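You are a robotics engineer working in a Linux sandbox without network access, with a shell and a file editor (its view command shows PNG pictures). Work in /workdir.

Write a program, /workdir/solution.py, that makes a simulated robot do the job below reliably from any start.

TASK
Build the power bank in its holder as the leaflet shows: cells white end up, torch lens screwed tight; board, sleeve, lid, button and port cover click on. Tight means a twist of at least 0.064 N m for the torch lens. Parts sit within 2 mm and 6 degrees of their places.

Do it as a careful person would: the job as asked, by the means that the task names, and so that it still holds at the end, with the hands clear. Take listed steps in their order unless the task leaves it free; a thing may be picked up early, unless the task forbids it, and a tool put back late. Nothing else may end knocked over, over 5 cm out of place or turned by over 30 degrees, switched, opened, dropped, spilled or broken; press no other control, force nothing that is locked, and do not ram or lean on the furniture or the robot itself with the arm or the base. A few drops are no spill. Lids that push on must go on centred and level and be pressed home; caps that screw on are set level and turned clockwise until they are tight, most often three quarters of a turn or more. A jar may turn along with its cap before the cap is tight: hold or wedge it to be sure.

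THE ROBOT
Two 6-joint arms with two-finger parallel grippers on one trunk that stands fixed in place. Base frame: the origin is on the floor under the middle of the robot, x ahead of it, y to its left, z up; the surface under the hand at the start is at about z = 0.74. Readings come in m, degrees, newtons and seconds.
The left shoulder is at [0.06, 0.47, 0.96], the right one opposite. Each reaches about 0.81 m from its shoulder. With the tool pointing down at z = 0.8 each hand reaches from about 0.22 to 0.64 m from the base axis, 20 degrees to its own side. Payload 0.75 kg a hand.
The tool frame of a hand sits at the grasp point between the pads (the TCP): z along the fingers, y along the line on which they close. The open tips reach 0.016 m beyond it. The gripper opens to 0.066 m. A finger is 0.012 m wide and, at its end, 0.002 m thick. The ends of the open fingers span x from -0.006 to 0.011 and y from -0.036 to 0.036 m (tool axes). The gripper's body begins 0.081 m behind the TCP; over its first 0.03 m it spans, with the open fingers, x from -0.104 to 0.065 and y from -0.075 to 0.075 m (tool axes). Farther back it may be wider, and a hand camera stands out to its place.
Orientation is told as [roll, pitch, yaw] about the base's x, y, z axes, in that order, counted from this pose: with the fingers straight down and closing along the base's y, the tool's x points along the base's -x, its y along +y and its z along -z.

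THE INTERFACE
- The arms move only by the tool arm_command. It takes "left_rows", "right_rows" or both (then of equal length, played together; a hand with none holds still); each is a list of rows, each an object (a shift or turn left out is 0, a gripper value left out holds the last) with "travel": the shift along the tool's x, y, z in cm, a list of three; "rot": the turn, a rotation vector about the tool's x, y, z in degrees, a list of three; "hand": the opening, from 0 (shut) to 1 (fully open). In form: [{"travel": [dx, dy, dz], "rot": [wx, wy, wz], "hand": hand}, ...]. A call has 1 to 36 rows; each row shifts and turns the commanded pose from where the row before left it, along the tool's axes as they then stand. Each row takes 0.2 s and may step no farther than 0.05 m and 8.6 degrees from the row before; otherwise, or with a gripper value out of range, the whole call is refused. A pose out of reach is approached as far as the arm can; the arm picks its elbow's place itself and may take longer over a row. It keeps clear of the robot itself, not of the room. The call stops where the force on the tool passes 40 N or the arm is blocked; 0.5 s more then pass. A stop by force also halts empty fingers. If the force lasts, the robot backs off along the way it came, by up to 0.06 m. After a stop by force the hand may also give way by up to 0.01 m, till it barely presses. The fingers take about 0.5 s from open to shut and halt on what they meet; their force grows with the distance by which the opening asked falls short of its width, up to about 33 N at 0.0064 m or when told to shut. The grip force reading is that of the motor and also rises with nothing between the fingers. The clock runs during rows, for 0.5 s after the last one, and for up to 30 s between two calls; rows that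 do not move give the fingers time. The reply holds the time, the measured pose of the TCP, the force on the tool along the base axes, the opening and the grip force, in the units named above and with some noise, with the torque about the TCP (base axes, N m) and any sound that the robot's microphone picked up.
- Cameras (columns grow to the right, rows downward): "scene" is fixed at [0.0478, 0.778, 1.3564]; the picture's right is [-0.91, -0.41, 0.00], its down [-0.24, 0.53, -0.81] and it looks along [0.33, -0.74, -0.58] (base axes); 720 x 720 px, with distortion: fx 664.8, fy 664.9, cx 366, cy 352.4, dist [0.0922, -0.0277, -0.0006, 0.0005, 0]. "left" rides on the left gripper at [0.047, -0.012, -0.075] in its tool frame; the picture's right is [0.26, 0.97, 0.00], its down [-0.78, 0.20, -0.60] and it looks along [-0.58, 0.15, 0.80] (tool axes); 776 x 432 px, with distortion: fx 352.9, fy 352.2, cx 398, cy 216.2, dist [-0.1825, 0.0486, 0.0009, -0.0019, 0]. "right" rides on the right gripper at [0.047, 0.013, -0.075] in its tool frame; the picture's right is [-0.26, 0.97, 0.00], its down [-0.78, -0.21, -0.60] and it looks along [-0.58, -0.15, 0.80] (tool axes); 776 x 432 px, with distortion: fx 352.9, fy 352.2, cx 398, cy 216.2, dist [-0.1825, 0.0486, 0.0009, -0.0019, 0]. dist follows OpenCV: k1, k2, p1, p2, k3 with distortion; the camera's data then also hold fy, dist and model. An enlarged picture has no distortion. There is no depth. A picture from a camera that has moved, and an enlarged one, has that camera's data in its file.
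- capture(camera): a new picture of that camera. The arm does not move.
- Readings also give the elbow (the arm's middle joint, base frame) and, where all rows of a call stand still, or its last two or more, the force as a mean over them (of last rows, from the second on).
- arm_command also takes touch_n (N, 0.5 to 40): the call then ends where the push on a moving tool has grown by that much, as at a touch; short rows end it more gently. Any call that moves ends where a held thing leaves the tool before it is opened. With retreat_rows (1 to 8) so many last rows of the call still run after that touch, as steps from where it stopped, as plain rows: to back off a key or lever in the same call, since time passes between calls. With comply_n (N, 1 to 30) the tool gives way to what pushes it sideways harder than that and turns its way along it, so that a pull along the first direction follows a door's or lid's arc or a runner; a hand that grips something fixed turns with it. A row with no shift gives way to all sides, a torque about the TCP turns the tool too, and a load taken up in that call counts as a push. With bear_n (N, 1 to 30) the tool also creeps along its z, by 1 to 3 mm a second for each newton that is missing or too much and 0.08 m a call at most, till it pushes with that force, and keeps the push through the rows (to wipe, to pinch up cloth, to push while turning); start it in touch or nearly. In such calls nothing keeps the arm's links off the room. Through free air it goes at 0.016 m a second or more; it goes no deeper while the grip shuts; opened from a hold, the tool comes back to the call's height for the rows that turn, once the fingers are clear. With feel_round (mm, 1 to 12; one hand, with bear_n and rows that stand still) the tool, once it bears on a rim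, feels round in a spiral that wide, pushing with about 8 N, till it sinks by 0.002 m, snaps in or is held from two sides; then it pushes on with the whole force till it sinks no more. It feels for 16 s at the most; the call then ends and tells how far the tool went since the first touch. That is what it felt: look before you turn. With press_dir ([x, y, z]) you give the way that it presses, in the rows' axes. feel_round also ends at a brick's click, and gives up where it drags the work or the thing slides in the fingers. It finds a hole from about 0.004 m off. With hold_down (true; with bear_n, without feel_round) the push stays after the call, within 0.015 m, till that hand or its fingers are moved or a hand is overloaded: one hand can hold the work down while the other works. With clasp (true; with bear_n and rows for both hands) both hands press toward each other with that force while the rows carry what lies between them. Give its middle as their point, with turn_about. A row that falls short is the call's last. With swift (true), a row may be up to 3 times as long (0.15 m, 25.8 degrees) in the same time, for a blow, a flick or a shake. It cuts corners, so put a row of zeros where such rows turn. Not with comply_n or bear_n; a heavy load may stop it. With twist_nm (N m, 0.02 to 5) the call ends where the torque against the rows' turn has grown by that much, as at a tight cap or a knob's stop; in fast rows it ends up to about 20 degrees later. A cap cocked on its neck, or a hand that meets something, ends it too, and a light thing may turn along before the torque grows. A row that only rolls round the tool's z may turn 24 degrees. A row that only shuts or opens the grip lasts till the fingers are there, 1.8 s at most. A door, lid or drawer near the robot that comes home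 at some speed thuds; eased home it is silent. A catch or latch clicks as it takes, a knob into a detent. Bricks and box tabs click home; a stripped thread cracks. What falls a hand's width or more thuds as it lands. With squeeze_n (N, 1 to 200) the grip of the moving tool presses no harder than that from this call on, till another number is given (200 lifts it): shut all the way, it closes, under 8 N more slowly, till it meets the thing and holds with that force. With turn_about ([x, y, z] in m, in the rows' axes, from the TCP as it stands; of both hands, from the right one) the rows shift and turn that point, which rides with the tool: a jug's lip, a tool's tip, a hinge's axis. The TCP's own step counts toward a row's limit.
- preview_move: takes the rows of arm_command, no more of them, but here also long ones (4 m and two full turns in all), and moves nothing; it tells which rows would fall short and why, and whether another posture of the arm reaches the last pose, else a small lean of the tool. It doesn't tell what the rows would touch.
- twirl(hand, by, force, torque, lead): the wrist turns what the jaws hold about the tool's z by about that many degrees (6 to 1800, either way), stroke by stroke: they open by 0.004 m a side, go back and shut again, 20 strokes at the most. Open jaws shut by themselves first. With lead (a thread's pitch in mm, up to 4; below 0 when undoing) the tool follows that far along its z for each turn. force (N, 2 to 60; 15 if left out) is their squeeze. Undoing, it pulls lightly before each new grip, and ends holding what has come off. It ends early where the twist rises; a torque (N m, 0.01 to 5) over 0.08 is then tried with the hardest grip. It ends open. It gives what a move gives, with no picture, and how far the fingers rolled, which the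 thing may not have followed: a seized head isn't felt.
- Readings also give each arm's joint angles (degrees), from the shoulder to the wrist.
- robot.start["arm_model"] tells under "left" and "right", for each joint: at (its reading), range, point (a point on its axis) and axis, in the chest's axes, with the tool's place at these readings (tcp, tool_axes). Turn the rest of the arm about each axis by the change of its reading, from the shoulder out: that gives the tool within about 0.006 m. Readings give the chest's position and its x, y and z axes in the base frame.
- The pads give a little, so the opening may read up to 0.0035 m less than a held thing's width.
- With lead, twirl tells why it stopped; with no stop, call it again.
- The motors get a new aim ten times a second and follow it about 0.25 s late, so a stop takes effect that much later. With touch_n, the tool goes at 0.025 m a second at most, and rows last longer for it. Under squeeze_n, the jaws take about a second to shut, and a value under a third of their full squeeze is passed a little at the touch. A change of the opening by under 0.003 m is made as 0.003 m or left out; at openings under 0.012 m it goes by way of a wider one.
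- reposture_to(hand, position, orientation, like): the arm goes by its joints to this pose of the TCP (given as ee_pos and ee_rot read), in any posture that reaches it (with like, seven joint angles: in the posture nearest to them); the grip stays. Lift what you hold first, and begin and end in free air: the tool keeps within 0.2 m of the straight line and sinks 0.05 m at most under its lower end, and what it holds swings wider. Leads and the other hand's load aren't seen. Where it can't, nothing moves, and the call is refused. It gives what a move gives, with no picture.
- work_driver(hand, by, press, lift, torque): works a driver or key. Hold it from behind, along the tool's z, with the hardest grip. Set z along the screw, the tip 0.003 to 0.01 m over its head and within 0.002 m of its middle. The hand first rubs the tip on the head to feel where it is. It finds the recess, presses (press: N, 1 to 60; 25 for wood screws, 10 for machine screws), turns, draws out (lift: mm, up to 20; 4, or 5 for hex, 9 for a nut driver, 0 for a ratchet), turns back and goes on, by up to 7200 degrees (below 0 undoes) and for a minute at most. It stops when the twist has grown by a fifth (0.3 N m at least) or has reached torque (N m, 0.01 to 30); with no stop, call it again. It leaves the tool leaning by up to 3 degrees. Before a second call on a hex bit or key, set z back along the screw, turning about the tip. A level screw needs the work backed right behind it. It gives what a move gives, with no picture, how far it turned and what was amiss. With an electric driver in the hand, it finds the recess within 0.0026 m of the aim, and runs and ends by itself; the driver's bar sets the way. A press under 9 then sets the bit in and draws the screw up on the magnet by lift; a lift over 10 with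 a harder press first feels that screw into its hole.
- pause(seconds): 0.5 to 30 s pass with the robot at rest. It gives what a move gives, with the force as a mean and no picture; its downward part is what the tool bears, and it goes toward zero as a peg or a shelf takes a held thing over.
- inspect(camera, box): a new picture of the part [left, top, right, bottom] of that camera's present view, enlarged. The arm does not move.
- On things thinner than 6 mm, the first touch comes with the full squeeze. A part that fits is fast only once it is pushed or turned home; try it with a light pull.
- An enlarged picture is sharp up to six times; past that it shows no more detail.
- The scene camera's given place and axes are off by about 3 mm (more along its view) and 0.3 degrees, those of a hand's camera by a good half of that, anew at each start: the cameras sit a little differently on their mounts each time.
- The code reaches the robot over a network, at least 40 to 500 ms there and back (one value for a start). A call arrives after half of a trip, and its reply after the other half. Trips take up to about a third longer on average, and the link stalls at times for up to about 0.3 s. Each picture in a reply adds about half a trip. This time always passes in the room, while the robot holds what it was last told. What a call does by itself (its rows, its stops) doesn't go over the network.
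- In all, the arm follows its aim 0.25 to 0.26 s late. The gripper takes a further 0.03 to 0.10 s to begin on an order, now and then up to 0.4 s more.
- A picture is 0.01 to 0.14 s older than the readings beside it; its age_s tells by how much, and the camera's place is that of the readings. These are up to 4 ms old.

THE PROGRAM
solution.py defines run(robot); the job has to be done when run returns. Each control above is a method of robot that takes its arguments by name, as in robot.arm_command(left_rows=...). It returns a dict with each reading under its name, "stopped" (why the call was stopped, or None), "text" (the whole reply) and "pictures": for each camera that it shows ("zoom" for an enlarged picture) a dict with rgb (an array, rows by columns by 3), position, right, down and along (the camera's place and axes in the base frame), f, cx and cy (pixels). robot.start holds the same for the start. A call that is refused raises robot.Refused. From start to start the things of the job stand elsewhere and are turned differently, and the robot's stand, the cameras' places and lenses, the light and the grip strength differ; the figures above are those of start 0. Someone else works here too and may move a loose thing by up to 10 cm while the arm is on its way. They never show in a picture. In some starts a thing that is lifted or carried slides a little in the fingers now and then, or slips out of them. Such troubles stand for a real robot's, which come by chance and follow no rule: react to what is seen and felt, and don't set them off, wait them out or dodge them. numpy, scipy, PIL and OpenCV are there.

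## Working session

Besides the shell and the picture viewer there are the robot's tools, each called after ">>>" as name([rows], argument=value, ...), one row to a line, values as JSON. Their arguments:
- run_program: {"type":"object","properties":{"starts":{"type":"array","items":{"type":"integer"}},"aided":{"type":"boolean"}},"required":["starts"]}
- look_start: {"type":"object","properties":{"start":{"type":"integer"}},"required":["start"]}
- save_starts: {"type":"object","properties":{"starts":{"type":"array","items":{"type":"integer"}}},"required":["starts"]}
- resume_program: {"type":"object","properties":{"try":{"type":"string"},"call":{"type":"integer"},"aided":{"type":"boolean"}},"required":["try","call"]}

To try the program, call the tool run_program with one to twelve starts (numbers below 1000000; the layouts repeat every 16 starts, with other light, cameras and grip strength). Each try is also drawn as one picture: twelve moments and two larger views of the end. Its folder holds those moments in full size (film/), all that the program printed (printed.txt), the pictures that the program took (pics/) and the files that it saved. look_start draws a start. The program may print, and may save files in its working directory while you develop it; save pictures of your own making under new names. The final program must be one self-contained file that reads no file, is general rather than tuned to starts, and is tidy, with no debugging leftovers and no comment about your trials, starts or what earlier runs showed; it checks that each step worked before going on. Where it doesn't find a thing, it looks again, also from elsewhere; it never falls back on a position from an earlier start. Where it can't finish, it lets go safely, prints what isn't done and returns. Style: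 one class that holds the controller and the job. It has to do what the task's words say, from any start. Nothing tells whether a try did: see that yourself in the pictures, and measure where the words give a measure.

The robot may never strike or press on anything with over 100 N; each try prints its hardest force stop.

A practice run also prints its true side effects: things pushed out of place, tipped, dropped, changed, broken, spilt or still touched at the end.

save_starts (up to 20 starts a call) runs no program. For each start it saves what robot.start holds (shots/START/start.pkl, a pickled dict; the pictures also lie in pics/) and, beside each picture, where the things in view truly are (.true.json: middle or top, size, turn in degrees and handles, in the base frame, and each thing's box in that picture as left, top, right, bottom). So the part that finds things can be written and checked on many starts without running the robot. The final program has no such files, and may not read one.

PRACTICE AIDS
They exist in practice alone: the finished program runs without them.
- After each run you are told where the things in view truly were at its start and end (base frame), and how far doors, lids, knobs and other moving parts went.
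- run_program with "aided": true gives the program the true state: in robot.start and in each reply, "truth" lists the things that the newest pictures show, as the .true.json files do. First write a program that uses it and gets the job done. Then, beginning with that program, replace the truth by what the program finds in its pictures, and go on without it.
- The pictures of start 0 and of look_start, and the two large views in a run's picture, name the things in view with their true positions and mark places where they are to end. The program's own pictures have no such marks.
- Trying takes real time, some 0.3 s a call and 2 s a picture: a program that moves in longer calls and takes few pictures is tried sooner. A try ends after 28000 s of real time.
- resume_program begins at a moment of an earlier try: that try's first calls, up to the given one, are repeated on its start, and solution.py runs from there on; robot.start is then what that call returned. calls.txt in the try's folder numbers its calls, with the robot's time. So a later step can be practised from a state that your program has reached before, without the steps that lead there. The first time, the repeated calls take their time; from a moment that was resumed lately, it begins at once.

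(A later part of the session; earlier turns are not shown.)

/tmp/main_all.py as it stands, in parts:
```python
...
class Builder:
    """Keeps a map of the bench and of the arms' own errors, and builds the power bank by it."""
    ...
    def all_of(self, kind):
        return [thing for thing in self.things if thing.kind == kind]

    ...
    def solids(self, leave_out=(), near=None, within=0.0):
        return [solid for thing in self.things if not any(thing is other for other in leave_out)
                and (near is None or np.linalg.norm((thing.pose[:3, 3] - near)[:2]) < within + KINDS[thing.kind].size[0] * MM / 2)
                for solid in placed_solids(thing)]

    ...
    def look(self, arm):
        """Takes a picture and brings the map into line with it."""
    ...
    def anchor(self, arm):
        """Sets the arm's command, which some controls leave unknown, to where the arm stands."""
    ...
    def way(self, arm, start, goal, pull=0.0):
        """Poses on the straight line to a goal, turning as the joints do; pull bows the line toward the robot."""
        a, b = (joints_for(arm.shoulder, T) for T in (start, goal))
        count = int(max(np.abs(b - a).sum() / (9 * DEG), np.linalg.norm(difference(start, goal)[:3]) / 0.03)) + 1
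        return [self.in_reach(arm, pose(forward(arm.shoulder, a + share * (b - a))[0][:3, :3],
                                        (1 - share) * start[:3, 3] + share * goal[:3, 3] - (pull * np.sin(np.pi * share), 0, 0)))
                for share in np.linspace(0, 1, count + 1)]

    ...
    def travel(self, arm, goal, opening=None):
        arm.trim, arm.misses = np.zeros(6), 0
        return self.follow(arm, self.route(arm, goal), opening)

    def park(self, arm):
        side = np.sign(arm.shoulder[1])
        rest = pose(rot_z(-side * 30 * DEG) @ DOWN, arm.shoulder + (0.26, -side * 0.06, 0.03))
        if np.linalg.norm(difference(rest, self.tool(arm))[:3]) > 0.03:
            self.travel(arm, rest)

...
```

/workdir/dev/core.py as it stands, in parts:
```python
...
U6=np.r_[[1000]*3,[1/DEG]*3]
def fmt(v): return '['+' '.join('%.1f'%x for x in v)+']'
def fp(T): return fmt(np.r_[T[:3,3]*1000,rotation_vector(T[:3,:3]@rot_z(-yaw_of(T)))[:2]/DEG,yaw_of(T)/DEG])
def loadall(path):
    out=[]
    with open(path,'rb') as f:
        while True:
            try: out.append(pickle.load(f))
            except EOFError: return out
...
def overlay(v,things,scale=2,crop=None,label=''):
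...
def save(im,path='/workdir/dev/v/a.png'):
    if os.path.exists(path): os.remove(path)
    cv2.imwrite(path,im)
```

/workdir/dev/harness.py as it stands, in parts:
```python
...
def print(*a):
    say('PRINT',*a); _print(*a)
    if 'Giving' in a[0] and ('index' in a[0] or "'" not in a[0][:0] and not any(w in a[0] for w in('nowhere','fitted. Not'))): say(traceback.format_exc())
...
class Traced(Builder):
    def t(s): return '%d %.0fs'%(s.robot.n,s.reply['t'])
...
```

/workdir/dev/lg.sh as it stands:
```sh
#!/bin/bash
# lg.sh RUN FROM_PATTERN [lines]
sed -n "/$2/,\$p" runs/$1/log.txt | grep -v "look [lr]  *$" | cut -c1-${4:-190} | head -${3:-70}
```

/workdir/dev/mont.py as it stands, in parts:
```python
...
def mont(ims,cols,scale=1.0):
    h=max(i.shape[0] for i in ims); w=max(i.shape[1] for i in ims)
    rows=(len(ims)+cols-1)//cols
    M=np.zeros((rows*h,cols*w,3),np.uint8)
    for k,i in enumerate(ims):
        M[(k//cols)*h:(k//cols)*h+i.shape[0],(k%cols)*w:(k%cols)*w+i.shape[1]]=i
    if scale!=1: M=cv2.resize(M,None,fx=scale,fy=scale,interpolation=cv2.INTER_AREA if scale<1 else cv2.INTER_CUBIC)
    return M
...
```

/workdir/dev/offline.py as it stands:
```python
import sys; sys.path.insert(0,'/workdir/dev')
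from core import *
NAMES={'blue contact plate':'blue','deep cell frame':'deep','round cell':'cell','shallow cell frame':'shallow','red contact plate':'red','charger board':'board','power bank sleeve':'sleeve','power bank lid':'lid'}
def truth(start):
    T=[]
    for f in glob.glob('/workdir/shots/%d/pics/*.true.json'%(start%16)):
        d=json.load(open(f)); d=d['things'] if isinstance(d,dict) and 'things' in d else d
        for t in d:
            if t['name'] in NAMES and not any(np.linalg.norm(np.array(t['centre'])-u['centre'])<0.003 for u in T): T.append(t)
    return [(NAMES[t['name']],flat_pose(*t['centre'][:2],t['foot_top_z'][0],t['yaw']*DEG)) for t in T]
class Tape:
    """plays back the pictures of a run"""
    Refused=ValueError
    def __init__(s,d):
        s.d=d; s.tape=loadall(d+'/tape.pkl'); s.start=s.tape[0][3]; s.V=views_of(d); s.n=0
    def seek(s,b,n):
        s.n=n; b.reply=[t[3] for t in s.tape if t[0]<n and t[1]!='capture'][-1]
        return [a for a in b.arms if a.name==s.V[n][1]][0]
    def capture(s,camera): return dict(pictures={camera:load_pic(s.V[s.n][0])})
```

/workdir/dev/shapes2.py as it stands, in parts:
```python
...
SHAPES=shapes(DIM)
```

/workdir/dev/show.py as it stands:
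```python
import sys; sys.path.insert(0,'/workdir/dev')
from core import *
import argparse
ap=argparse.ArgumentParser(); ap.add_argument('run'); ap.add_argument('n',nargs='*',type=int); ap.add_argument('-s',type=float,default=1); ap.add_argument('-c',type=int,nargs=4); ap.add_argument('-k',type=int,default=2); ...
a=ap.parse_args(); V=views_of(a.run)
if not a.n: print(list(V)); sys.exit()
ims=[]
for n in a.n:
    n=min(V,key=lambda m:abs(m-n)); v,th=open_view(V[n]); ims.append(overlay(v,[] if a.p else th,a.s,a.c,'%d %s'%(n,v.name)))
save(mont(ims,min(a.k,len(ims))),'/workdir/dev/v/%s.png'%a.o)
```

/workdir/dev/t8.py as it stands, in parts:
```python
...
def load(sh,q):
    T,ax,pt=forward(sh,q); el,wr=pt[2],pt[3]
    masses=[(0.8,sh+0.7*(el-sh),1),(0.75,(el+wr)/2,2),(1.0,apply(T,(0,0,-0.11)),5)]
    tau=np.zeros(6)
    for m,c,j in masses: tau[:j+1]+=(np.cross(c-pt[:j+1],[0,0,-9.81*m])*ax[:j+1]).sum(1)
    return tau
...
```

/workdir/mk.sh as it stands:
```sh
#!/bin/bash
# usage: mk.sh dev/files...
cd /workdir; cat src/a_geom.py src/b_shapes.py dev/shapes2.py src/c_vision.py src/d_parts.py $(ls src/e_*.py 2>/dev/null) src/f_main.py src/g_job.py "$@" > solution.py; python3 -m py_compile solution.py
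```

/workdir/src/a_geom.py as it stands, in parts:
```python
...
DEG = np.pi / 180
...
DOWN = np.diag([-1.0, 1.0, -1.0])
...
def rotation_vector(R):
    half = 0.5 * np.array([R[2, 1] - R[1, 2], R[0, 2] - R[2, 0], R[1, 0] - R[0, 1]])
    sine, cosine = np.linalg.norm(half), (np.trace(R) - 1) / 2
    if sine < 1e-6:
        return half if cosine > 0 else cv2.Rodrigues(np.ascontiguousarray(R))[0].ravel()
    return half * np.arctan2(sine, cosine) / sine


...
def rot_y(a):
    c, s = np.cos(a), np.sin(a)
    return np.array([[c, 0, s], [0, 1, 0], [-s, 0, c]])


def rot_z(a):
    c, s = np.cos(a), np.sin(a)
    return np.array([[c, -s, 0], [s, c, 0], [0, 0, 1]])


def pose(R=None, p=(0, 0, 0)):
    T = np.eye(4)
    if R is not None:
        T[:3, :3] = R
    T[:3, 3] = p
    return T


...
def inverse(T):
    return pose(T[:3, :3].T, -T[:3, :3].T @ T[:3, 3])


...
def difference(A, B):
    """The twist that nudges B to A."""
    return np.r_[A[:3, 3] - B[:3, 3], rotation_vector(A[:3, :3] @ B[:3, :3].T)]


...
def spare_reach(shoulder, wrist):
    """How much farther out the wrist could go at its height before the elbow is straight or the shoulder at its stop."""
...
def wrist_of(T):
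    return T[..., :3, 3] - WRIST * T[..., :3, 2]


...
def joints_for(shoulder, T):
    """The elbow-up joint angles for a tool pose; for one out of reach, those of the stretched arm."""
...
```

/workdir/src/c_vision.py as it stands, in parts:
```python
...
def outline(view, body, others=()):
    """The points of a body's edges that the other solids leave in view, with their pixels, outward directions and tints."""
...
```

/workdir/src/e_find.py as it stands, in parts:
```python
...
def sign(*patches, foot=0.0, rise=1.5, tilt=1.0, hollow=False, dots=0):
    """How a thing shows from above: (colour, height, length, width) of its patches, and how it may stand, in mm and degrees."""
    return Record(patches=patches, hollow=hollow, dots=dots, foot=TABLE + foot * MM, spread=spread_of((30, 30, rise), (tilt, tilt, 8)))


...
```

```bash
cd /workdir; dev/lg.sh 028_start51 "PLAN board" 120 175 | grep -vE "steer" | head -90
```

```text
494 838s PLAN board [484.7 -120.2 744.6 1.3 -7.7 110.7] right direct cost 7.6 lean 24 at [30.0 0.0 4.0] cpu 0.5
496 842s look r red:204/0.90/1 board?:155/0.50/0 
496 842s PLAN board [484.7 -120.2 744.6 1.3 -7.7 110.7] right direct cost 7.6 lean 24 at [30.0 0.0 4.0] cpu 0.6
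498 851s look r red:25/0.96/1 holder?:34/0.29/3 shallow?:33/0.48/1 board:159/0.80/2 
500 853s look r holder?:34/0.21/1 board:131/0.75/1 
502 855s look r board:115/0.66/2 
513 876s attach board width 36.7 32.6
515 878s look r board:111/0.76/1 hand[0.4 0.0 0.3 -1.6 -0.1 -0.5]
518 887s look r red?:0/0.00/0 board:111/0.90/0 hand[0.4 0.0 0.2 -1.6 -0.0 -0.5]
520 889s look r red?:0/0.00/0 board:111/0.89/0 hand[0.4 -0.1 0.1 -1.6 0.1 -0.5]
    f 521 [-1.1 1.6 1.9 0.0 -0.1 -0.3] F [-3.6 -3.9 4.7]
   push 32
    p 522 [0.3 -0.5 -2.4] F [-2.6 -3.8 8.9]
    p 523 [0.5 -0.4 -2.8] F [0.6 -0.9 15.8]
    p 524 [1.1 -0.8 -4.0] F [2.5 1.6 21.3]
    p 525 [0.6 -1.8 -4.7] F [-0.9 -0.5 23.5]
    p 526 [0.3 -2.4 -6.6] F [-2.2 -1.2 27.3]
    p 527 [0.8 -2.0 -5.7] F [0.9 -1.3 1.9]
    f 528 [0.5 2.6 -1.1 0.0 -1.3 -0.2] F [-4.3 -4.3 0.4]
530 902s look r red?:19/0.37/2 holder?:109/0.17/3 shallow?:60/0.43/0 board:107/0.58/9 
530 902s REL board [0.2 6.5 -1.9 2.2 1.5 0.0] 
530 902s PLAN board [479.3 59.4 819.7 1.5 -2.1 -88.8] left direct cost 1.7 lean -8 at [-15.0 0.0 3.9] cpu 0.5
535 924s look l red:64/0.64/6 board?:199/0.41/36 
537 926s look l red:66/0.70/1 board?:199/0.45/35 
PRINT Trying again: the board isn't where it should be.
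537 926s ROUND board [479.3 59.4 818.8 1.5 -2.1 -88.8]
539 935s look l deep?:111/0.55/7 red:190/0.75/5 holder?:74/0.38/0 shallow?:150/0.54/1 
541 937s look l deep?:125/0.46/4 red:207/0.67/1 holder?:36/0.36/2 shallow?:248/0.28/23 
543 940s look l red:268/0.56/1 holder?:34/0.41/2 shallow?:211/0.42/19 
545 942s look l red:279/0.61/4 holder?:36/0.33/0 shallow?:237/0.38/24 sleeve?:61/0.52/1 
547 945s look l deep?:95/0.43/32 red?:260/0.43/9 holder?:152/0.43/5 shallow?:244/0.47/11 
547 945s FOUND [477.2 58.7 823.1] axis [0.45 0.01 0.89] cpu 4
547 945s PLAN board [477.2 58.7 823.1] axis [0.45 0.01 0.89] left relay [291.4 180.0 740.0 0.0 0.0 105.0] cost 17.4 lean 24 at [-38.0 0.0 8.6] cpu 1.6
550 958s look l deep?:163/0.45/8 red?:0/0.00/0 board:150/0.95/1 
552 960s look l deep?:135/0.33/3 red?:0/0.00/0 board:120/0.96/7 
557 970s attach board width 12.6 33.2
559 971s look l deep?:147/0.43/13 red:31/0.84/19 shallow?:60/0.25/6 board:54/1.00/1 hand[-0.2 2.2 -0.1 -0.8 -0.0 0.2]
562 981s look l red?:0/0.00/0 board:54/1.00/0 hand[-0.1 2.4 0.1 -1.0 0.0 0.3]
564 984s look l board:54/1.00/0 hand[-0.0 2.4 0.1 -1.0 0.0 0.3]
566 986s look l board:54/1.00/0 hand[-0.0 2.4 0.2 -0.9 0.0 0.3]
    f 567 [2.7 -2.8 -0.4 0.1 -0.3 0.4] F [-0.7 1.1 7.2]
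    f 568 [1.7 -1.3 -0.5 0.2 -0.3 0.3] F [-1.7 1.5 6.4]
    f 569 [1.9 -0.8 -1.8 0.3 -0.4 0.2] F [-0.6 2.1 4.4]
571 993s look l board:89/1.00/2 
571 993s REL board [1.0 -0.3 -0.4 -0.2 0.2 -0.4] 
571 993s PLAN board [291.4 181.1 739.6 -0.1 -0.2 104.6] left direct cost 1.2 lean 8 at [0.0 0.0 3.9] cpu 0.6
573 999s look l red?:0/0.00/0 board:190/0.98/4 
575 1002s look l board:181/0.94/2 
577 1004s look l board:172/0.91/1 
582 1013s attach board width 36.7 33.2
584 1014s look l board:142/0.84/0 hand[-0.2 -0.1 0.1 0.7 -0.1 0.0]
587 1024s look l red?:0/0.00/0 board:142/0.85/0 hand[-0.2 -0.2 0.0 0.7 -0.1 0.0]
589 1026s look l red?:0/0.00/0 board:142/0.82/0 hand[-0.2 -0.2 -0.0 0.7 -0.1 0.0]
    f 590 [-2.3 2.1 2.8 -0.2 -0.1 0.1] F [2.2 -1.6 9.0]
    f 591 [-2.8 1.6 2.8 -0.3 0.0 0.3] F [-4.2 4.8 6.2]
    f 592 [-0.9 0.7 2.9 -0.3 0.0 0.2] F [-3.7 3.4 5.9]
    f 593 [-0.5 1.0 3.0 -0.2 -0.1 0.2] F [-1.7 1.4 6.9]
    f 594 [-0.4 1.0 3.0 -0.2 -0.1 -0.2] F [-1.4 1.5 5.3]
596 1037s look l red?:0/0.00/0 board:142/0.84/0 hand[-0.2 -0.2 0.0 0.8 -0.2 0.1]
    f 597 [-0.8 0.5 0.4 -0.4 0.1 -0.0] F [-0.6 1.0 5.4]
   push 32
    p 598 [0.1 -0.2 -0.6] F [3.0 -3.2 13.0]
    p 599 [-0.8 0.3 -0.9] F [-2.3 0.7 14.8]
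   ! 600 ['heard: snap']
    p 600 [-1.4 0.9 -2.2] F [-1.8 -0.3 16.8]
    p 601 [-1.3 0.8 -1.0] F [-1.6 0.4 2.6]
    f 602 [-1.6 -0.8 -0.6 -0.8 0.2 -0.2] F [1.7 -1.2 -0.5]
604 1048s look l red?:1/1.00/0 holder?:33/0.30/1 board:181/0.93/0 
604 1048s REL board [-0.9 -0.2 -0.2 -0.0 0.0 -0.2] snapped
604 1048s SEC board True [-0.9 -0.2 -0.2 -0.0 0.0 -0.2]
604 1048s PLAN sleeve [627.8 -252.3 739.4 0.3 0.3 91.2] NONE cpu 1.1
PRINT Trying again: no hand can bring the sleeve to its place.
605 1051s ROUND sleeve [627.8 -252.3 739.4 0.3 0.3 91.2]
617 1086s FOUND [628.5 -252.5 738.9 -0.1 0.0 90.9] cpu 2
617 1086s PLAN sleeve [628.5 -252.5 738.9 -0.1 0.0 90.9] NONE cpu 1.1
PRINT Trying again: no hand can bring the sleeve to its place.
617 1086s ROUND sleeve [628.5 -252.5 738.9 -0.1 0.0 90.9]
627 1114s FOUND [628.5 -252.6 739.2 -0.1 0.0 90.9] cpu 2
627 1114s PLAN sleeve [628.5 -252.6 739.2 -0.1 0.0 90.9] NONE cpu 1.1
PRINT Trying again: no hand can bring the sleeve to its place.
627 1114s ROUND sleeve [628.5 -252.6 739.2 -0.1 0.0 90.9]
637 1141s FOUND [628.4 -252.6 739.3 -0.1 0.0 90.9] cpu 2
637 1141s PLAN sleeve [628.4 -252.6 739.3 -0.1 0.0 90.9] NONE cpu 1.2
PRINT Trying again: no hand can bring the sleeve to its place.
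637 1141s ROUND sleeve [628.4 -252.6 739.3 -0.1 0.0 90.9]
647 1169s FOUND [628.3 -252.4 739.3 -0.1 0.1 90.9] cpu 2
647 1169s PLAN sleeve [628.3 -252.4 739.3 -0.1 0.1 90.9] NONE cpu 1.0
PRINT Trying again: no hand can bring the sleeve to its place.
647 1169s ROUND sleeve [628.3 -252.4 739.3 -0.1 0.1 90.9]
657 1196s FOUND [628.4 -252.7 739.3 -0.1 0.0 91.0] cpu 2
```

```bash
cd /workdir; python3 dev/show.py runs/028_start51 496 520 530 537 541 604 -k 2
```

```text
(no output)
```

View /workdir/dev/v/a.png

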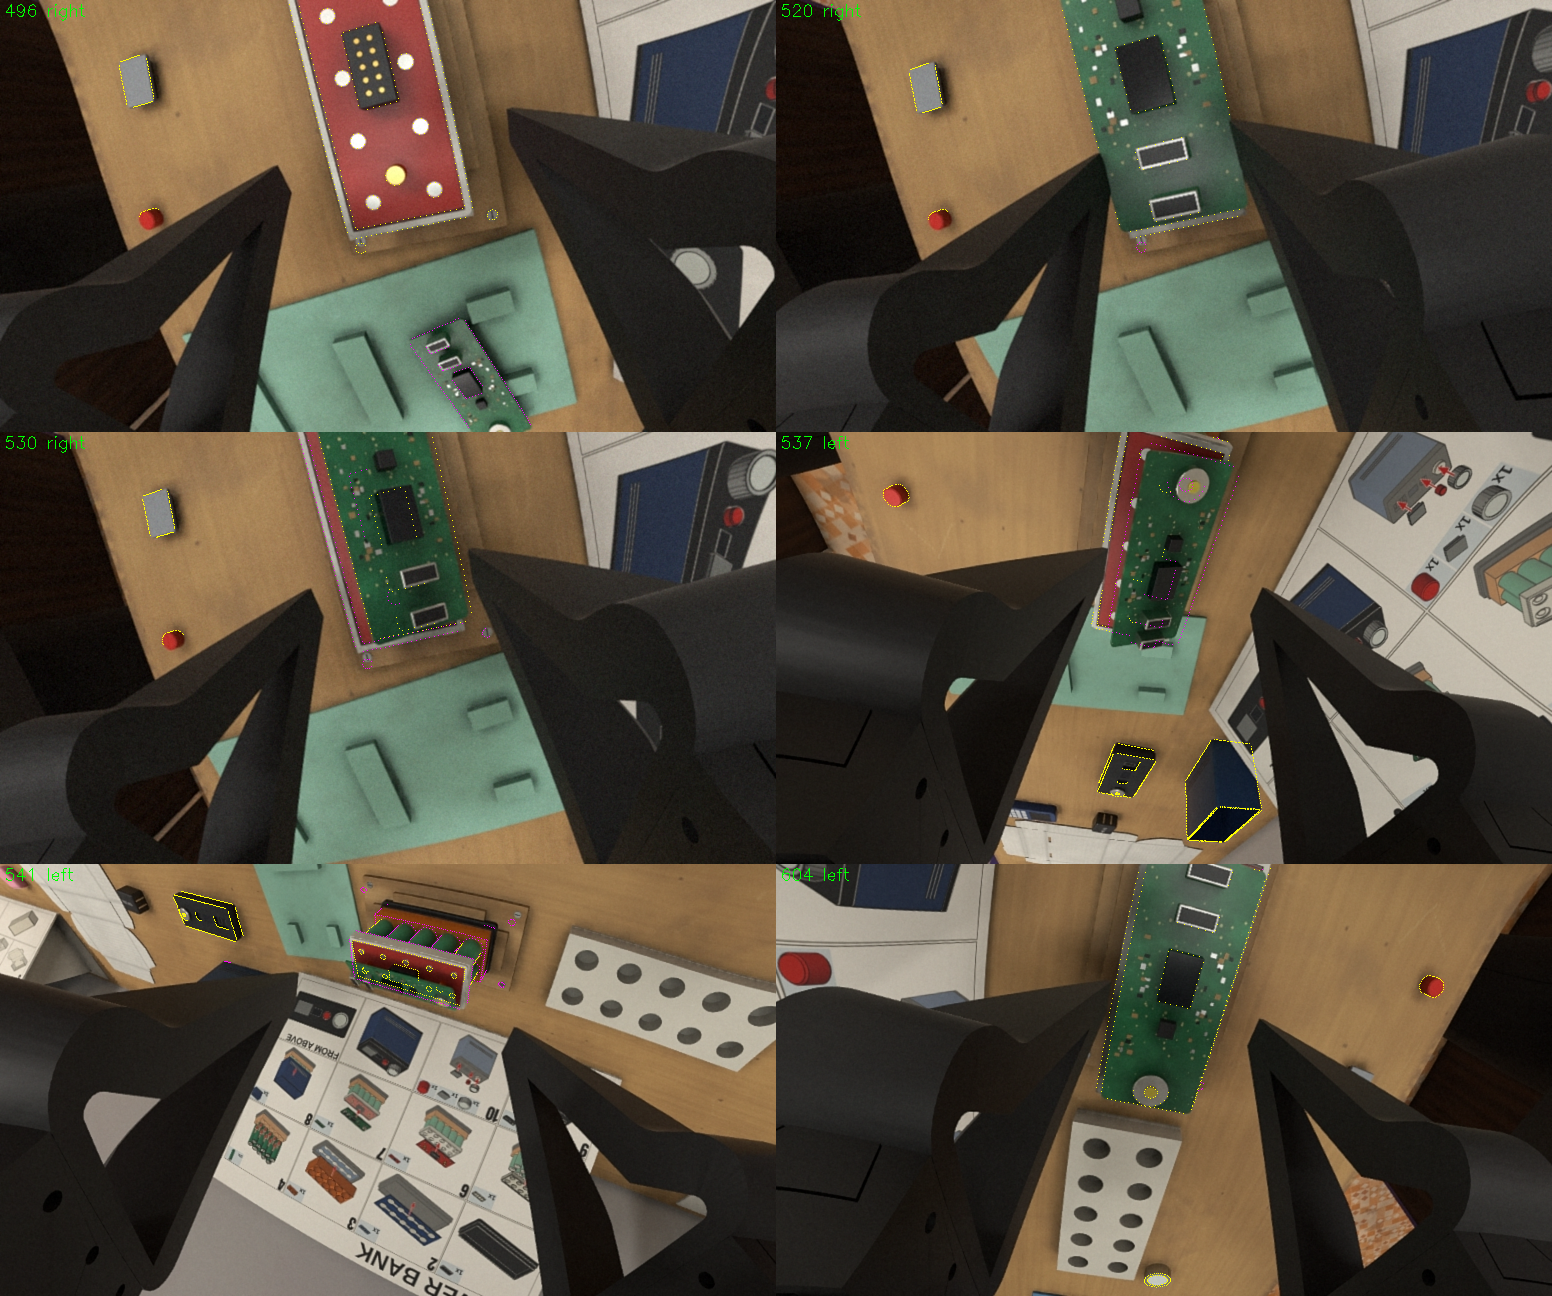

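```bash
cd /workdir; cat > dev/k20.py <<'E'
import sys,re; sys.path.insert(0,'/workdir/dev')
from core import *
kind=sys.argv[1]
for d in sorted(glob.glob('runs/%s_start*'%sys.argv[2])):
    prev=None; out=[]; first=None
    for n,name,vp,w,mount,things in loadall(d+'/views.pkl'):
        T=[t[1] for t in things if t[0]==kind]
        if not T: continue
        T=T[0]; first=T if first is None else first
        if prev is not None:
            e=difference(T,prev)*U6
            if np.abs(e[:3]).max()>1.5 or np.abs(e[3:]).max()>0.8: out.append('%d%s%s'%(n,name[0],fmt(e)))
        prev=T
    print(d[-2:],fp(first),'->',fp(prev),' '.join(out[:6]))
E
python3 dev/k20.py holder 028 | cut -c1-330; grep -h SURVEY runs/028_start*/log.txt | grep -o "MISSING.*" | sort | uniq -c; grep SURVEY runs/028_start51/log.txt | cut -c1-400
```

```text
48 [476.7 99.0 740.9 -0.2 1.0 -90.3] -> [474.5 99.2 739.9 -0.1 -0.1 -90.1] 99l[-1.9 0.0 0.4 0.1 -0.3 0.1] 106l[0.2 2.6 0.4 -0.5 -0.5 0.0] 127l[0.1 -1.6 0.4 1.7 -0.0 0.1] 404r[0.9 0.5 0.1 -0.4 2.3 -0.1] 412r[-1.2 1.2 -1.6 -1.6 0.1 0.1]
49 [529.1 105.3 740.0 -0.0 -0.0 -89.4] -> [530.7 101.5 739.1 2.9 7.4 -89.8] 353l[0.5 -1.6 -0.8 2.7 6.4 0.1] 355l[-0.1 -0.1 0.3 -0.6 1.0 -0.0]
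50 [428.7 94.8 740.0 -0.0 0.0 -90.2] -> [428.6 94.2 739.9 0.1 0.2 -90.4] 68l[-0.8 -1.0 0.8 1.8 0.2 -0.3] 89l[-1.0 -1.2 -2.3 -0.5 0.4 0.2]
51 [472.2 57.0 740.0 -0.0 0.0 -88.9] -> [471.6 55.0 745.6 1.1 10.4 -88.7] 68l[1.4 0.0 1.7 0.5 -0.1 -0.6] 91l[-0.3 0.2 -0.4 -1.4 0.3 -0.1] 114l[0.5 0.2 0.4 1.2 -1.5 0.2] 132l[0.7 1.4 2.4 0.3 0.3 -0.1] 146l[-0.4 -0.9 -1.7 -0.6 0.9 -0.4] 312l[0.0 -1.5 0.9 3.7 6.4 0.6]
52 [526.4 -0.7 740.0 -0.0 0.0 -90.0] -> [525.8 -0.8 739.7 -0.1 0.1 -90.1] 68r[2.8 1.8 1.5 -2.0 2.0 -0.2] 95r[-2.5 -2.2 -1.8 1.8 -1.8 0.3] 189l[-0.2 -0.4 -0.2 0.3 -0.8 0.3]
53 [531.4 150.6 740.0 -0.0 -0.1 -89.7] -> [529.7 149.2 739.6 -0.3 0.3 -89.6] 94l[-0.0 -0.1 -0.4 -0.1 1.1 0.3] 165l[0.5 -0.1 -0.6 -0.0 -1.0 -0.1]
54 [479.1 94.4 740.0 0.1 0.0 -90.6] -> [479.2 95.5 739.3 0.1 0.5 -90.7] 83l[0.8 1.9 2.5 -0.2 0.7 -0.3] 87l[-0.6 -1.5 -2.0 -0.1 -0.8 0.4] 101l[-3.9 -0.9 3.3 0.2 0.2 0.8] 103l[3.4 1.3 -2.9 -0.1 -0.4 -0.3]
55 [585.9 48.4 740.0 -0.1 0.1 -90.1] -> [585.4 48.4 740.6 -0.0 0.1 -89.8] 106r[-3.4 -1.2 2.0 0.6 0.1 0.7] 132l[2.6 2.5 -0.9 -0.6 0.0 -0.9] 169r[-3.6 -1.5 2.2 0.4 0.2 0.6] 195r[2.5 0.2 -1.6 -0.4 0.0 -0.5]
56 [478.3 -55.7 740.0 -0.0 -0.0 -90.6] -> [479.9 -55.1 739.4 -1.5 2.5 -91.8] 92r[-0.9 -2.5 0.6 0.9 -1.0 0.1] 94r[0.4 -0.3 2.5 -0.7 0.7 -0.5] 96r[-0.4 1.4 -3.0 0.5 -0.2 0.3] 98r[0.6 1.3 0.0 -0.9 -0.1 -0.2] 112r[-2.3 0.0 0.3 -0.0 -0.6 -0.2] 161r[2.8 -1.3 2.8 4.4 -0.7 1.4]
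57 [477.8 100.1 740.0 0.0 0.0 -89.7] -> [478.4 100.6 739.4 0.1 0.0 -89.8] 67l[-1.5 1.3 0.5 3.0 -1.4 -0.4] 87l[1.9 -2.6 -0.0 -1.0 1.3 0.5] 89l[0.5 3.2 1.6 -2.3 0.8 -0.2] 95l[-0.3 -0.6 -0.2 -0.5 -0.1 0.9] 106l[-2.4 -0.2 0.7 0.1 -0.3 -0.0] 119l[0.4 0.2 -0.6 0.6 -1.3 0.3]
58 [578.9 99.7 740.0 0.0 0.1 -90.1] -> [578.9 95.6 740.2 -0.2 4.7 -90.2] 78l[1.7 -1.6 1.4 1.5 0.6 0.3] 101l[-0.2 -0.3 2.7 -1.7 -0.4 -0.3] 106l[-4.3 1.7 -2.9 0.2 0.1 0.1] 108l[2.0 0.5 -2.0 -0.1 -0.2 -0.1] 135l[1.6 -1.2 0.9 1.0 0.9 0.2] 152l[-0.7 -0.4 -0.4 -0.4 1.7 -0.4]
61 [423.2 146.0 740.0 -0.0 0.0 -90.4] -> [423.0 146.0 740.0 -0.1 0.1 -90.4] 
      3 MISSING ['cell']
      1 MISSING ['rack']
      2 MISSING ['sleeve']
     11 MISSING []
48 53s SURVEY deep[355 263] blue[ 333 -122] red[ 420 -109] holder[473  58] shallow[ 350 -314] sleeve[ 629 -252] lid[ 516 -289] board[ 486 -121] cell[475 402] cell[392  72] cell[537 149] cell[462 226] cell[499 299] cell[499 263] cell[500 227] cell[461 262] cell[460 335] cell[461 298] lens[404 364] button[301  24] cover[323 109] MISSING ['rack']
```

```bash
cd /workdir; cat dev/p2.py | head -30; cat > dev/h1.py <<'E'
import sys; sys.path.insert(0,'/workdir/dev')
from offline import *
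def restore(d,name):
    n,state,reply=pickle.load(open(d+'/ck_%s.pkl'%name,'rb'))
    t=Tape(d); b=Builder.__new__(Builder); b.__dict__.update(state); b.robot=t; b.reply=reply
    for th in b.things: th.shape=SHAPES[th.kind]
    return n,t,b
if __name__=='__main__':
  ims=[]
  for s in sys.argv[1:]:
    d='runs/028_start'+s; n,t,b=restore(d,'blue'); h=b.all_of('holder')[0]
    for k in [k for k in t.V if k>n][:2]:
        arm=t.seek(b,k); v=b.look(arm); print(s,k,h.seen and (h.seen.count,round(h.seen.share,2),round(h.seen.surprise),fmt(h.seen.twist*U6)))
    e=outline(v,h,b.solids([h])); c=e.pixels.mean(0).astype(int); x0=int(np.clip(c[0]-130,0,776-260)); y0=int(np.clip(c[1]-108,0,432-216))
    ims.append(overlay(v,[h],3,(x0,y0,x0+260,y0+216),s))
  save(mont(ims,2))
E
python3 dev/h1.py 48 50 52 57 58 56
```

```text
import sys; sys.path.insert(0,'/workdir/dev')
from core import *
def restore(path):
    n,d,reply=pickle.load(open(path,'rb')); b=Builder.__new__(Builder); b.failures=[]; b.__dict__.update(d); b.reply=reply
    for t in b.things: t.shape=SHAPES[t.kind]
    return b
def task_of(b,kind):
    k,base,at=[s for s in STEPS if s[0]==kind][0]
    return Record(base=b.all_of(base)[0],offset=pose(None,np.array(at)*MM),**vars(RECIPES[kind]))
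if __name__=='__main__':
    b=restore(sys.argv[1]); kind=sys.argv[2]; task=task_of(b,kind); part=b.all_of(kind)[0]
    print([(t.kind,fp(t.pose)) for t in b.things if t.kind!='cell'])
    for arm in b.arms:
        s=b.stances(arm,part); e=b.stances(arm,part,task)
        print(arm.name,'start',[(round(g.lean/DEG),round(g.middle[0]*1000),round(c,1)) for g,(c,_) in zip(grips_of(kind),s) if c<np.inf][:30])
        print(arm.name,'end',[(round(g.lean/DEG),round(g.middle[0]*1000),round(c,1)) for g,(c,_) in zip(grips_of(kind),e) if c<np.inf][:30])
    sp=b.free_spots(part); print(len(sp), sorted({(round(s[0,3]*1000),round(s[1,3]*1000)) for s in sp}))
48 51 (270, np.float64(0.74), 1, '[-0.1 -0.7 0.2 -0.1 0.1 -0.1]')
48 53 (284, np.float64(0.75), 5, '[-0.1 -0.5 0.0 -0.0 0.1 -0.2]')
50 51 (269, np.float64(0.94), 3, '[1.2 0.3 0.7 0.1 -0.1 -0.1]')
50 53 (283, np.float64(0.76), 7, '[-0.1 -0.6 -0.1 -0.1 0.1 -0.3]')
52 50 (346, np.float64(0.61), 1, '[2.4 -0.2 0.7 0.1 -0.1 -0.0]')
52 52 (253, np.float64(0.74), 4, '[0.1 0.1 0.7 -0.0 0.0 0.0]')
57 51 (262, np.float64(0.71), 4, '[0.3 1.0 0.8 0.2 -0.0 -0.2]')
57 53 (281, np.float64(0.74), 3, '[0.0 0.3 -0.4 0.1 0.1 0.1]')
58 52 (346, np.float64(0.59), 1, '[-0.9 1.1 -1.1 0.2 0.1 -0.0]')
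58 54 (253, np.float64(0.78), 1, '[-0.1 -0.2 0.2 -0.1 -0.0 -0.1]')
56 50 (238, np.float64(0.93), 4, '[3.9 -0.8 0.8 -0.3 -0.2 0.1]')
56 52 (261, np.float64(0.64), 2, '[-0.1 0.0 -0.3 0.0 0.1 0.1]')
```

View /workdir/dev/v/a.png

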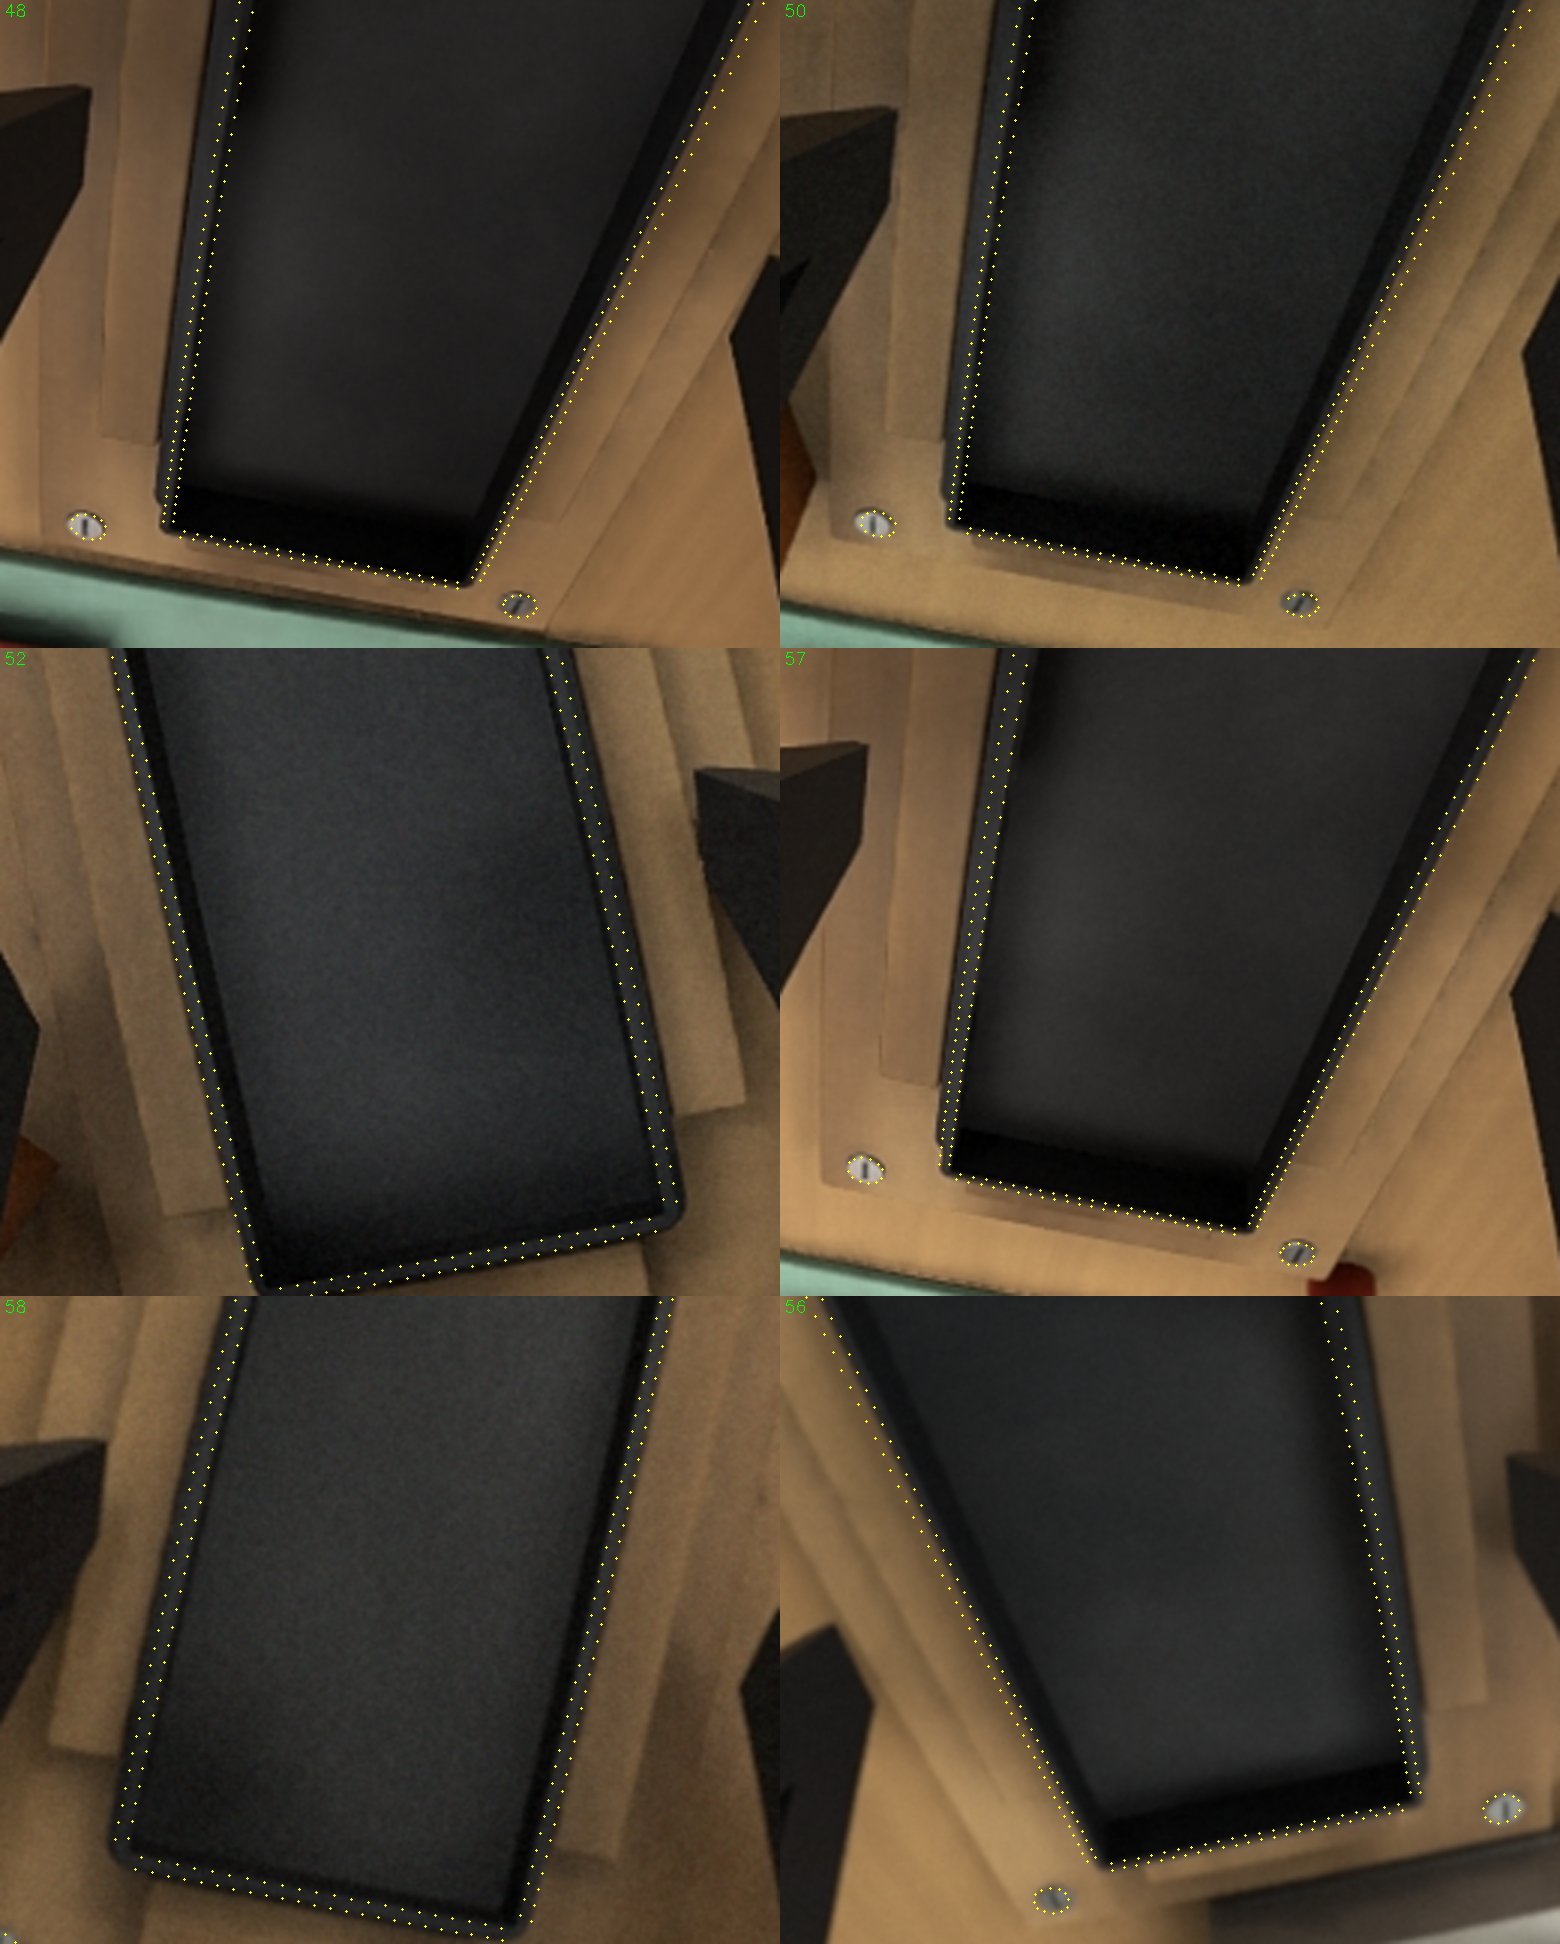

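```bash
cd /workdir; cp -r src old/src_1830; cat > dev/probe.py <<'E'

import pickle
def run(robot):
    b=Builder(robot); out=[]
    rng=np.random.default_rng(int(abs(robot.start['left_ee_pos'][2])*1e5))
    for arm in b.arms:
        side=np.sign(arm.shoulder[1])
        for other in b.arms: b.anchor(other)
        b.park([a for a in b.arms if a is not arm][0])
        b.travel(arm,pose(DOWN,(0.42,side*0.12,0.95)))
        n=0
        while n<260:
            p=np.array([rng.uniform(0.17,0.45),side*rng.uniform(-0.12,0.45),rng.choice([0.745,0.745,0.8,0.88,0.97])])
            T=pose(rot_z(rng.uniform(-np.pi,np.pi))@DOWN@rot_y(rng.uniform(-48,48)*DEG),p)
            q=joints_for(arm.shoulder,T); w=wrist_of(T)
            if not 0.1<w[0]<0.33 or spare_reach(arm.shoulder,w)<0.01 or abs(q[3])>75*DEG or not 12*DEG<q[4]<118*DEG or abs(q[5])>167*DEG: continue
            n+=1
            path=[T0 for T0 in b.way(arm,arm.aim,pose(T[:3,:3],(0.42,side*0.15,0.95)))][::4][1:]+[pose(T[:3,:3],(0.42,side*0.15,0.95)),T]
            rows=[]; at=arm.aim
            for P in path:
                st=inverse(at)@P; at=P; rows.append({"travel":(100*st[:3,3]).tolist(),"rot":(rotation_vector(st[:3,:3])/DEG).tolist()})
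            try: text=robot.preview_move(**{arm.name+'_rows':rows})['text']
            except robot.Refused as e: text='refused '+str(e)
            out.append((arm.name,arm.shoulder,T,len(rows),text))
    pickle.dump(out,open('probe.pkl','wb'))
E
./mk.sh dev/probe.py
```

```text
(no output)
```

>>> run_program(starts=[1,16,18])

```text
start 1: the program ran to its end; ended at 70 s after 528 calls; force stops 0; side effects: none; picture: runs/029_start1/film.png
truly, at the start (base frame, m): blue contact plate middle [0.401, -0.06, 0.752], turned -94.0 degrees; deep cell frame middle [0.407, 0.142, 0.752], turned -98.0 degrees; round cell middle [0.557, 0.377, 0.776], turned -90.0 degrees; round cell middle [0.557, 0.341, 0.776], turned -90.0 degrees; round cell middle [0.557, 0.305, 0.776], turned -90.0 degrees; round cell middle [0.557, 0.269, 0.776], turned -90.0 degrees; round cell middle [0.588, 0.192, 0.772], turned 165.0 degrees; round cell middle [0.419, 0.412, 0.772], turned 161.0 degrees; round cell middle [0.458, 0.241, 0.772], turned -157.0 degrees; round cell middle [0.519, 0.305, 0.776], turned -90.0 degrees; round cell middle [0.519, 0.269, 0.776], turned -90.0 degrees; round cell middle [0.519, 0.233, 0.776], turned -90.0 degrees; shallow cell frame middle [0.442, -0.353, 0.746], turned 15.0 degrees; red contact plate middle [0.489, -0.066, 0.756], turned -94.0 degrees; charger board middle [0.709, -0.255, 0.747], turned 106.0 degrees; power bank sleeve middle [0.576, -0.25, 0.781], turned -75.0 degrees
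truly, at the end (base frame, m): blue contact plate middle [0.401, -0.06, 0.752], turned -94.0 degrees; deep cell frame middle [0.407, 0.142, 0.752], turned -98.0 degrees; round cell middle [0.557, 0.377, 0.776], turned -90.0 degrees; round cell middle [0.557, 0.341, 0.776], turned -90.0 degrees; round cell middle [0.557, 0.305, 0.776], turned -90.0 degrees; round cell middle [0.557, 0.269, 0.776], turned -90.0 degrees; round cell middle [0.588, 0.192, 0.772], turned 165.0 degrees; round cell middle [0.419, 0.412, 0.772], turned 161.0 degrees; round cell middle [0.458, 0.241, 0.772], turned -157.0 degrees; round cell middle [0.519, 0.305, 0.776], turned -90.0 degrees; round cell middle [0.519, 0.269, 0.776], turned -90.0 degrees; round cell middle [0.519, 0.233, 0.776], turned -90.0 degrees; shallow cell frame middle [0.442, -0.353, 0.746], turned 15.0 degrees; red contact plate middle [0.489, -0.066, 0.756], turned -94.0 degrees; charger board middle [0.709, -0.255, 0.747], turned 106.0 degrees; power bank sleeve middle [0.576, -0.25, 0.781], turned -75.0 degrees

start 16: the program ran to its end; ended at 195 s after 528 calls; force stops 0; side effects: none; picture: runs/029_start16/film.png
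truly, at the start (base frame, m): blue contact plate middle [0.34, -0.058, 0.752], turned -89.0 degrees; deep cell frame middle [0.35, 0.19, 0.752], turned -177.0 degrees; round cell middle [0.535, 0.416, 0.776], turned -88.0 degrees; round cell middle [0.536, 0.38, 0.776], turned -88.0 degrees; round cell middle [0.537, 0.344, 0.776], turned -88.0 degrees; round cell middle [0.538, 0.308, 0.776], turned -88.0 degrees; round cell middle [0.55, 0.151, 0.772], turned 78.0 degrees; round cell middle [0.347, 0.423, 0.772], turned -90.0 degrees; round cell middle [0.356, 0.298, 0.772], turned 173.0 degrees; round cell middle [0.499, 0.343, 0.776], turned -88.0 degrees; round cell middle [0.5, 0.307, 0.776], turned -88.0 degrees; round cell middle [0.378, 0.129, 0.772], turned 15.0 degrees; shallow cell frame middle [0.323, -0.335, 0.746], turned -71.0 degrees; red contact plate middle [0.428, -0.056, 0.756], turned -89.0 degrees; charger board middle [0.516, -0.054, 0.754], turned -89.0 degrees; power bank sleeve middle [0.536, -0.285, 0.781], turned 13.0 degrees
truly, at the end (base frame, m): blue contact plate middle [0.34, -0.058, 0.752], turned -89.0 degrees; deep cell frame middle [0.35, 0.19, 0.752], turned -177.0 degrees; round cell middle [0.535, 0.416, 0.776], turned -88.0 degrees; round cell middle [0.536, 0.38, 0.776], turned -88.0 degrees; round cell middle [0.537, 0.344, 0.776], turned -88.0 degrees; round cell middle [0.538, 0.308, 0.776], turned -88.0 degrees; round cell middle [0.55, 0.151, 0.772], turned 78.0 degrees; round cell middle [0.347, 0.423, 0.772], turned -90.0 degrees; round cell middle [0.356, 0.298, 0.772], turned 173.0 degrees; round cell middle [0.499, 0.343, 0.776], turned -88.0 degrees; round cell middle [0.5, 0.307, 0.776], turned -88.0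 degrees; round cell middle [0.378, 0.129, 0.772], turned 15.0 degrees; shallow cell frame middle [0.323, -0.335, 0.746], turned -71.0 degrees; red contact plate middle [0.428, -0.056, 0.756], turned -89.0 degrees; charger board middle [0.516, -0.054, 0.754], turned -89.0 degrees; power bank sleeve middle [0.536, -0.285, 0.781], turned 13.0 degrees

start 18: the program ran to its end; ended at 59 s after 528 calls; force stops 0; side effects: none; picture: runs/029_start18/film.png
truly, at the start (base frame, m): blue contact plate middle [0.3, -0.075, 0.752], turned -90.0 degrees; deep cell frame middle [0.345, 0.075, 0.752], turned -75.0 degrees; round cell middle [0.441, 0.39, 0.776], turned -87.0 degrees; round cell middle [0.443, 0.354, 0.776], turned -87.0 degrees; round cell middle [0.445, 0.318, 0.776], turned -87.0 degrees; round cell middle [0.447, 0.282, 0.776], turned -87.0 degrees; round cell middle [0.499, 0.211, 0.772], turned 57.0 degrees; round cell middle [0.278, 0.304, 0.772], turned 49.0 degrees; round cell middle [0.405, 0.352, 0.776], turned -87.0 degrees; round cell middle [0.407, 0.316, 0.776], turned -87.0 degrees; round cell middle [0.409, 0.28, 0.776], turned -87.0 degrees; round cell middle [0.359, 0.185, 0.772], turned -136.0 degrees; shallow cell frame middle [0.337, -0.236, 0.746], turned 96.0 degrees; red contact plate middle [0.388, -0.075, 0.756], turned -90.0 degrees; charger board middle [0.486, -0.133, 0.752], turned -62.0 degrees; power bank sleeve middle [0.552, -0.269, 0.781], turned -87.0 degrees
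truly, at the end (base frame, m): blue contact plate middle [0.3, -0.075, 0.752], turned -90.0 degrees; deep cell frame middle [0.345, 0.075, 0.752], turned -75.0 degrees; round cell middle [0.441, 0.39, 0.776], turned -87.0 degrees; round cell middle [0.443, 0.354, 0.776], turned -87.0 degrees; round cell middle [0.445, 0.318, 0.776], turned -87.0 degrees; round cell middle [0.447, 0.282, 0.776], turned -87.0 degrees; round cell middle [0.499, 0.211, 0.772], turned 57.0 degrees; round cell middle [0.278, 0.304, 0.772], turned 49.0 degrees; round cell middle [0.405, 0.352, 0.776], turned -87.0 degrees; round cell middle [0.407, 0.316, 0.776], turned -87.0 degrees; round cell middle [0.409, 0.28, 0.776], turned -87.0 degrees; round cell middle [0.359, 0.185, 0.772], turned -136.0 degrees; shallow cell frame middle [0.337, -0.236, 0.746], turned 96.0 degrees; red contact plate middle [0.388, -0.075, 0.756], turned -90.0 degrees; charger board middle [0.486, -0.133, 0.752], turned -62.0 degrees; power bank sleeve middle [0.552, -0.269, 0.781], turned -87.0 degrees
```

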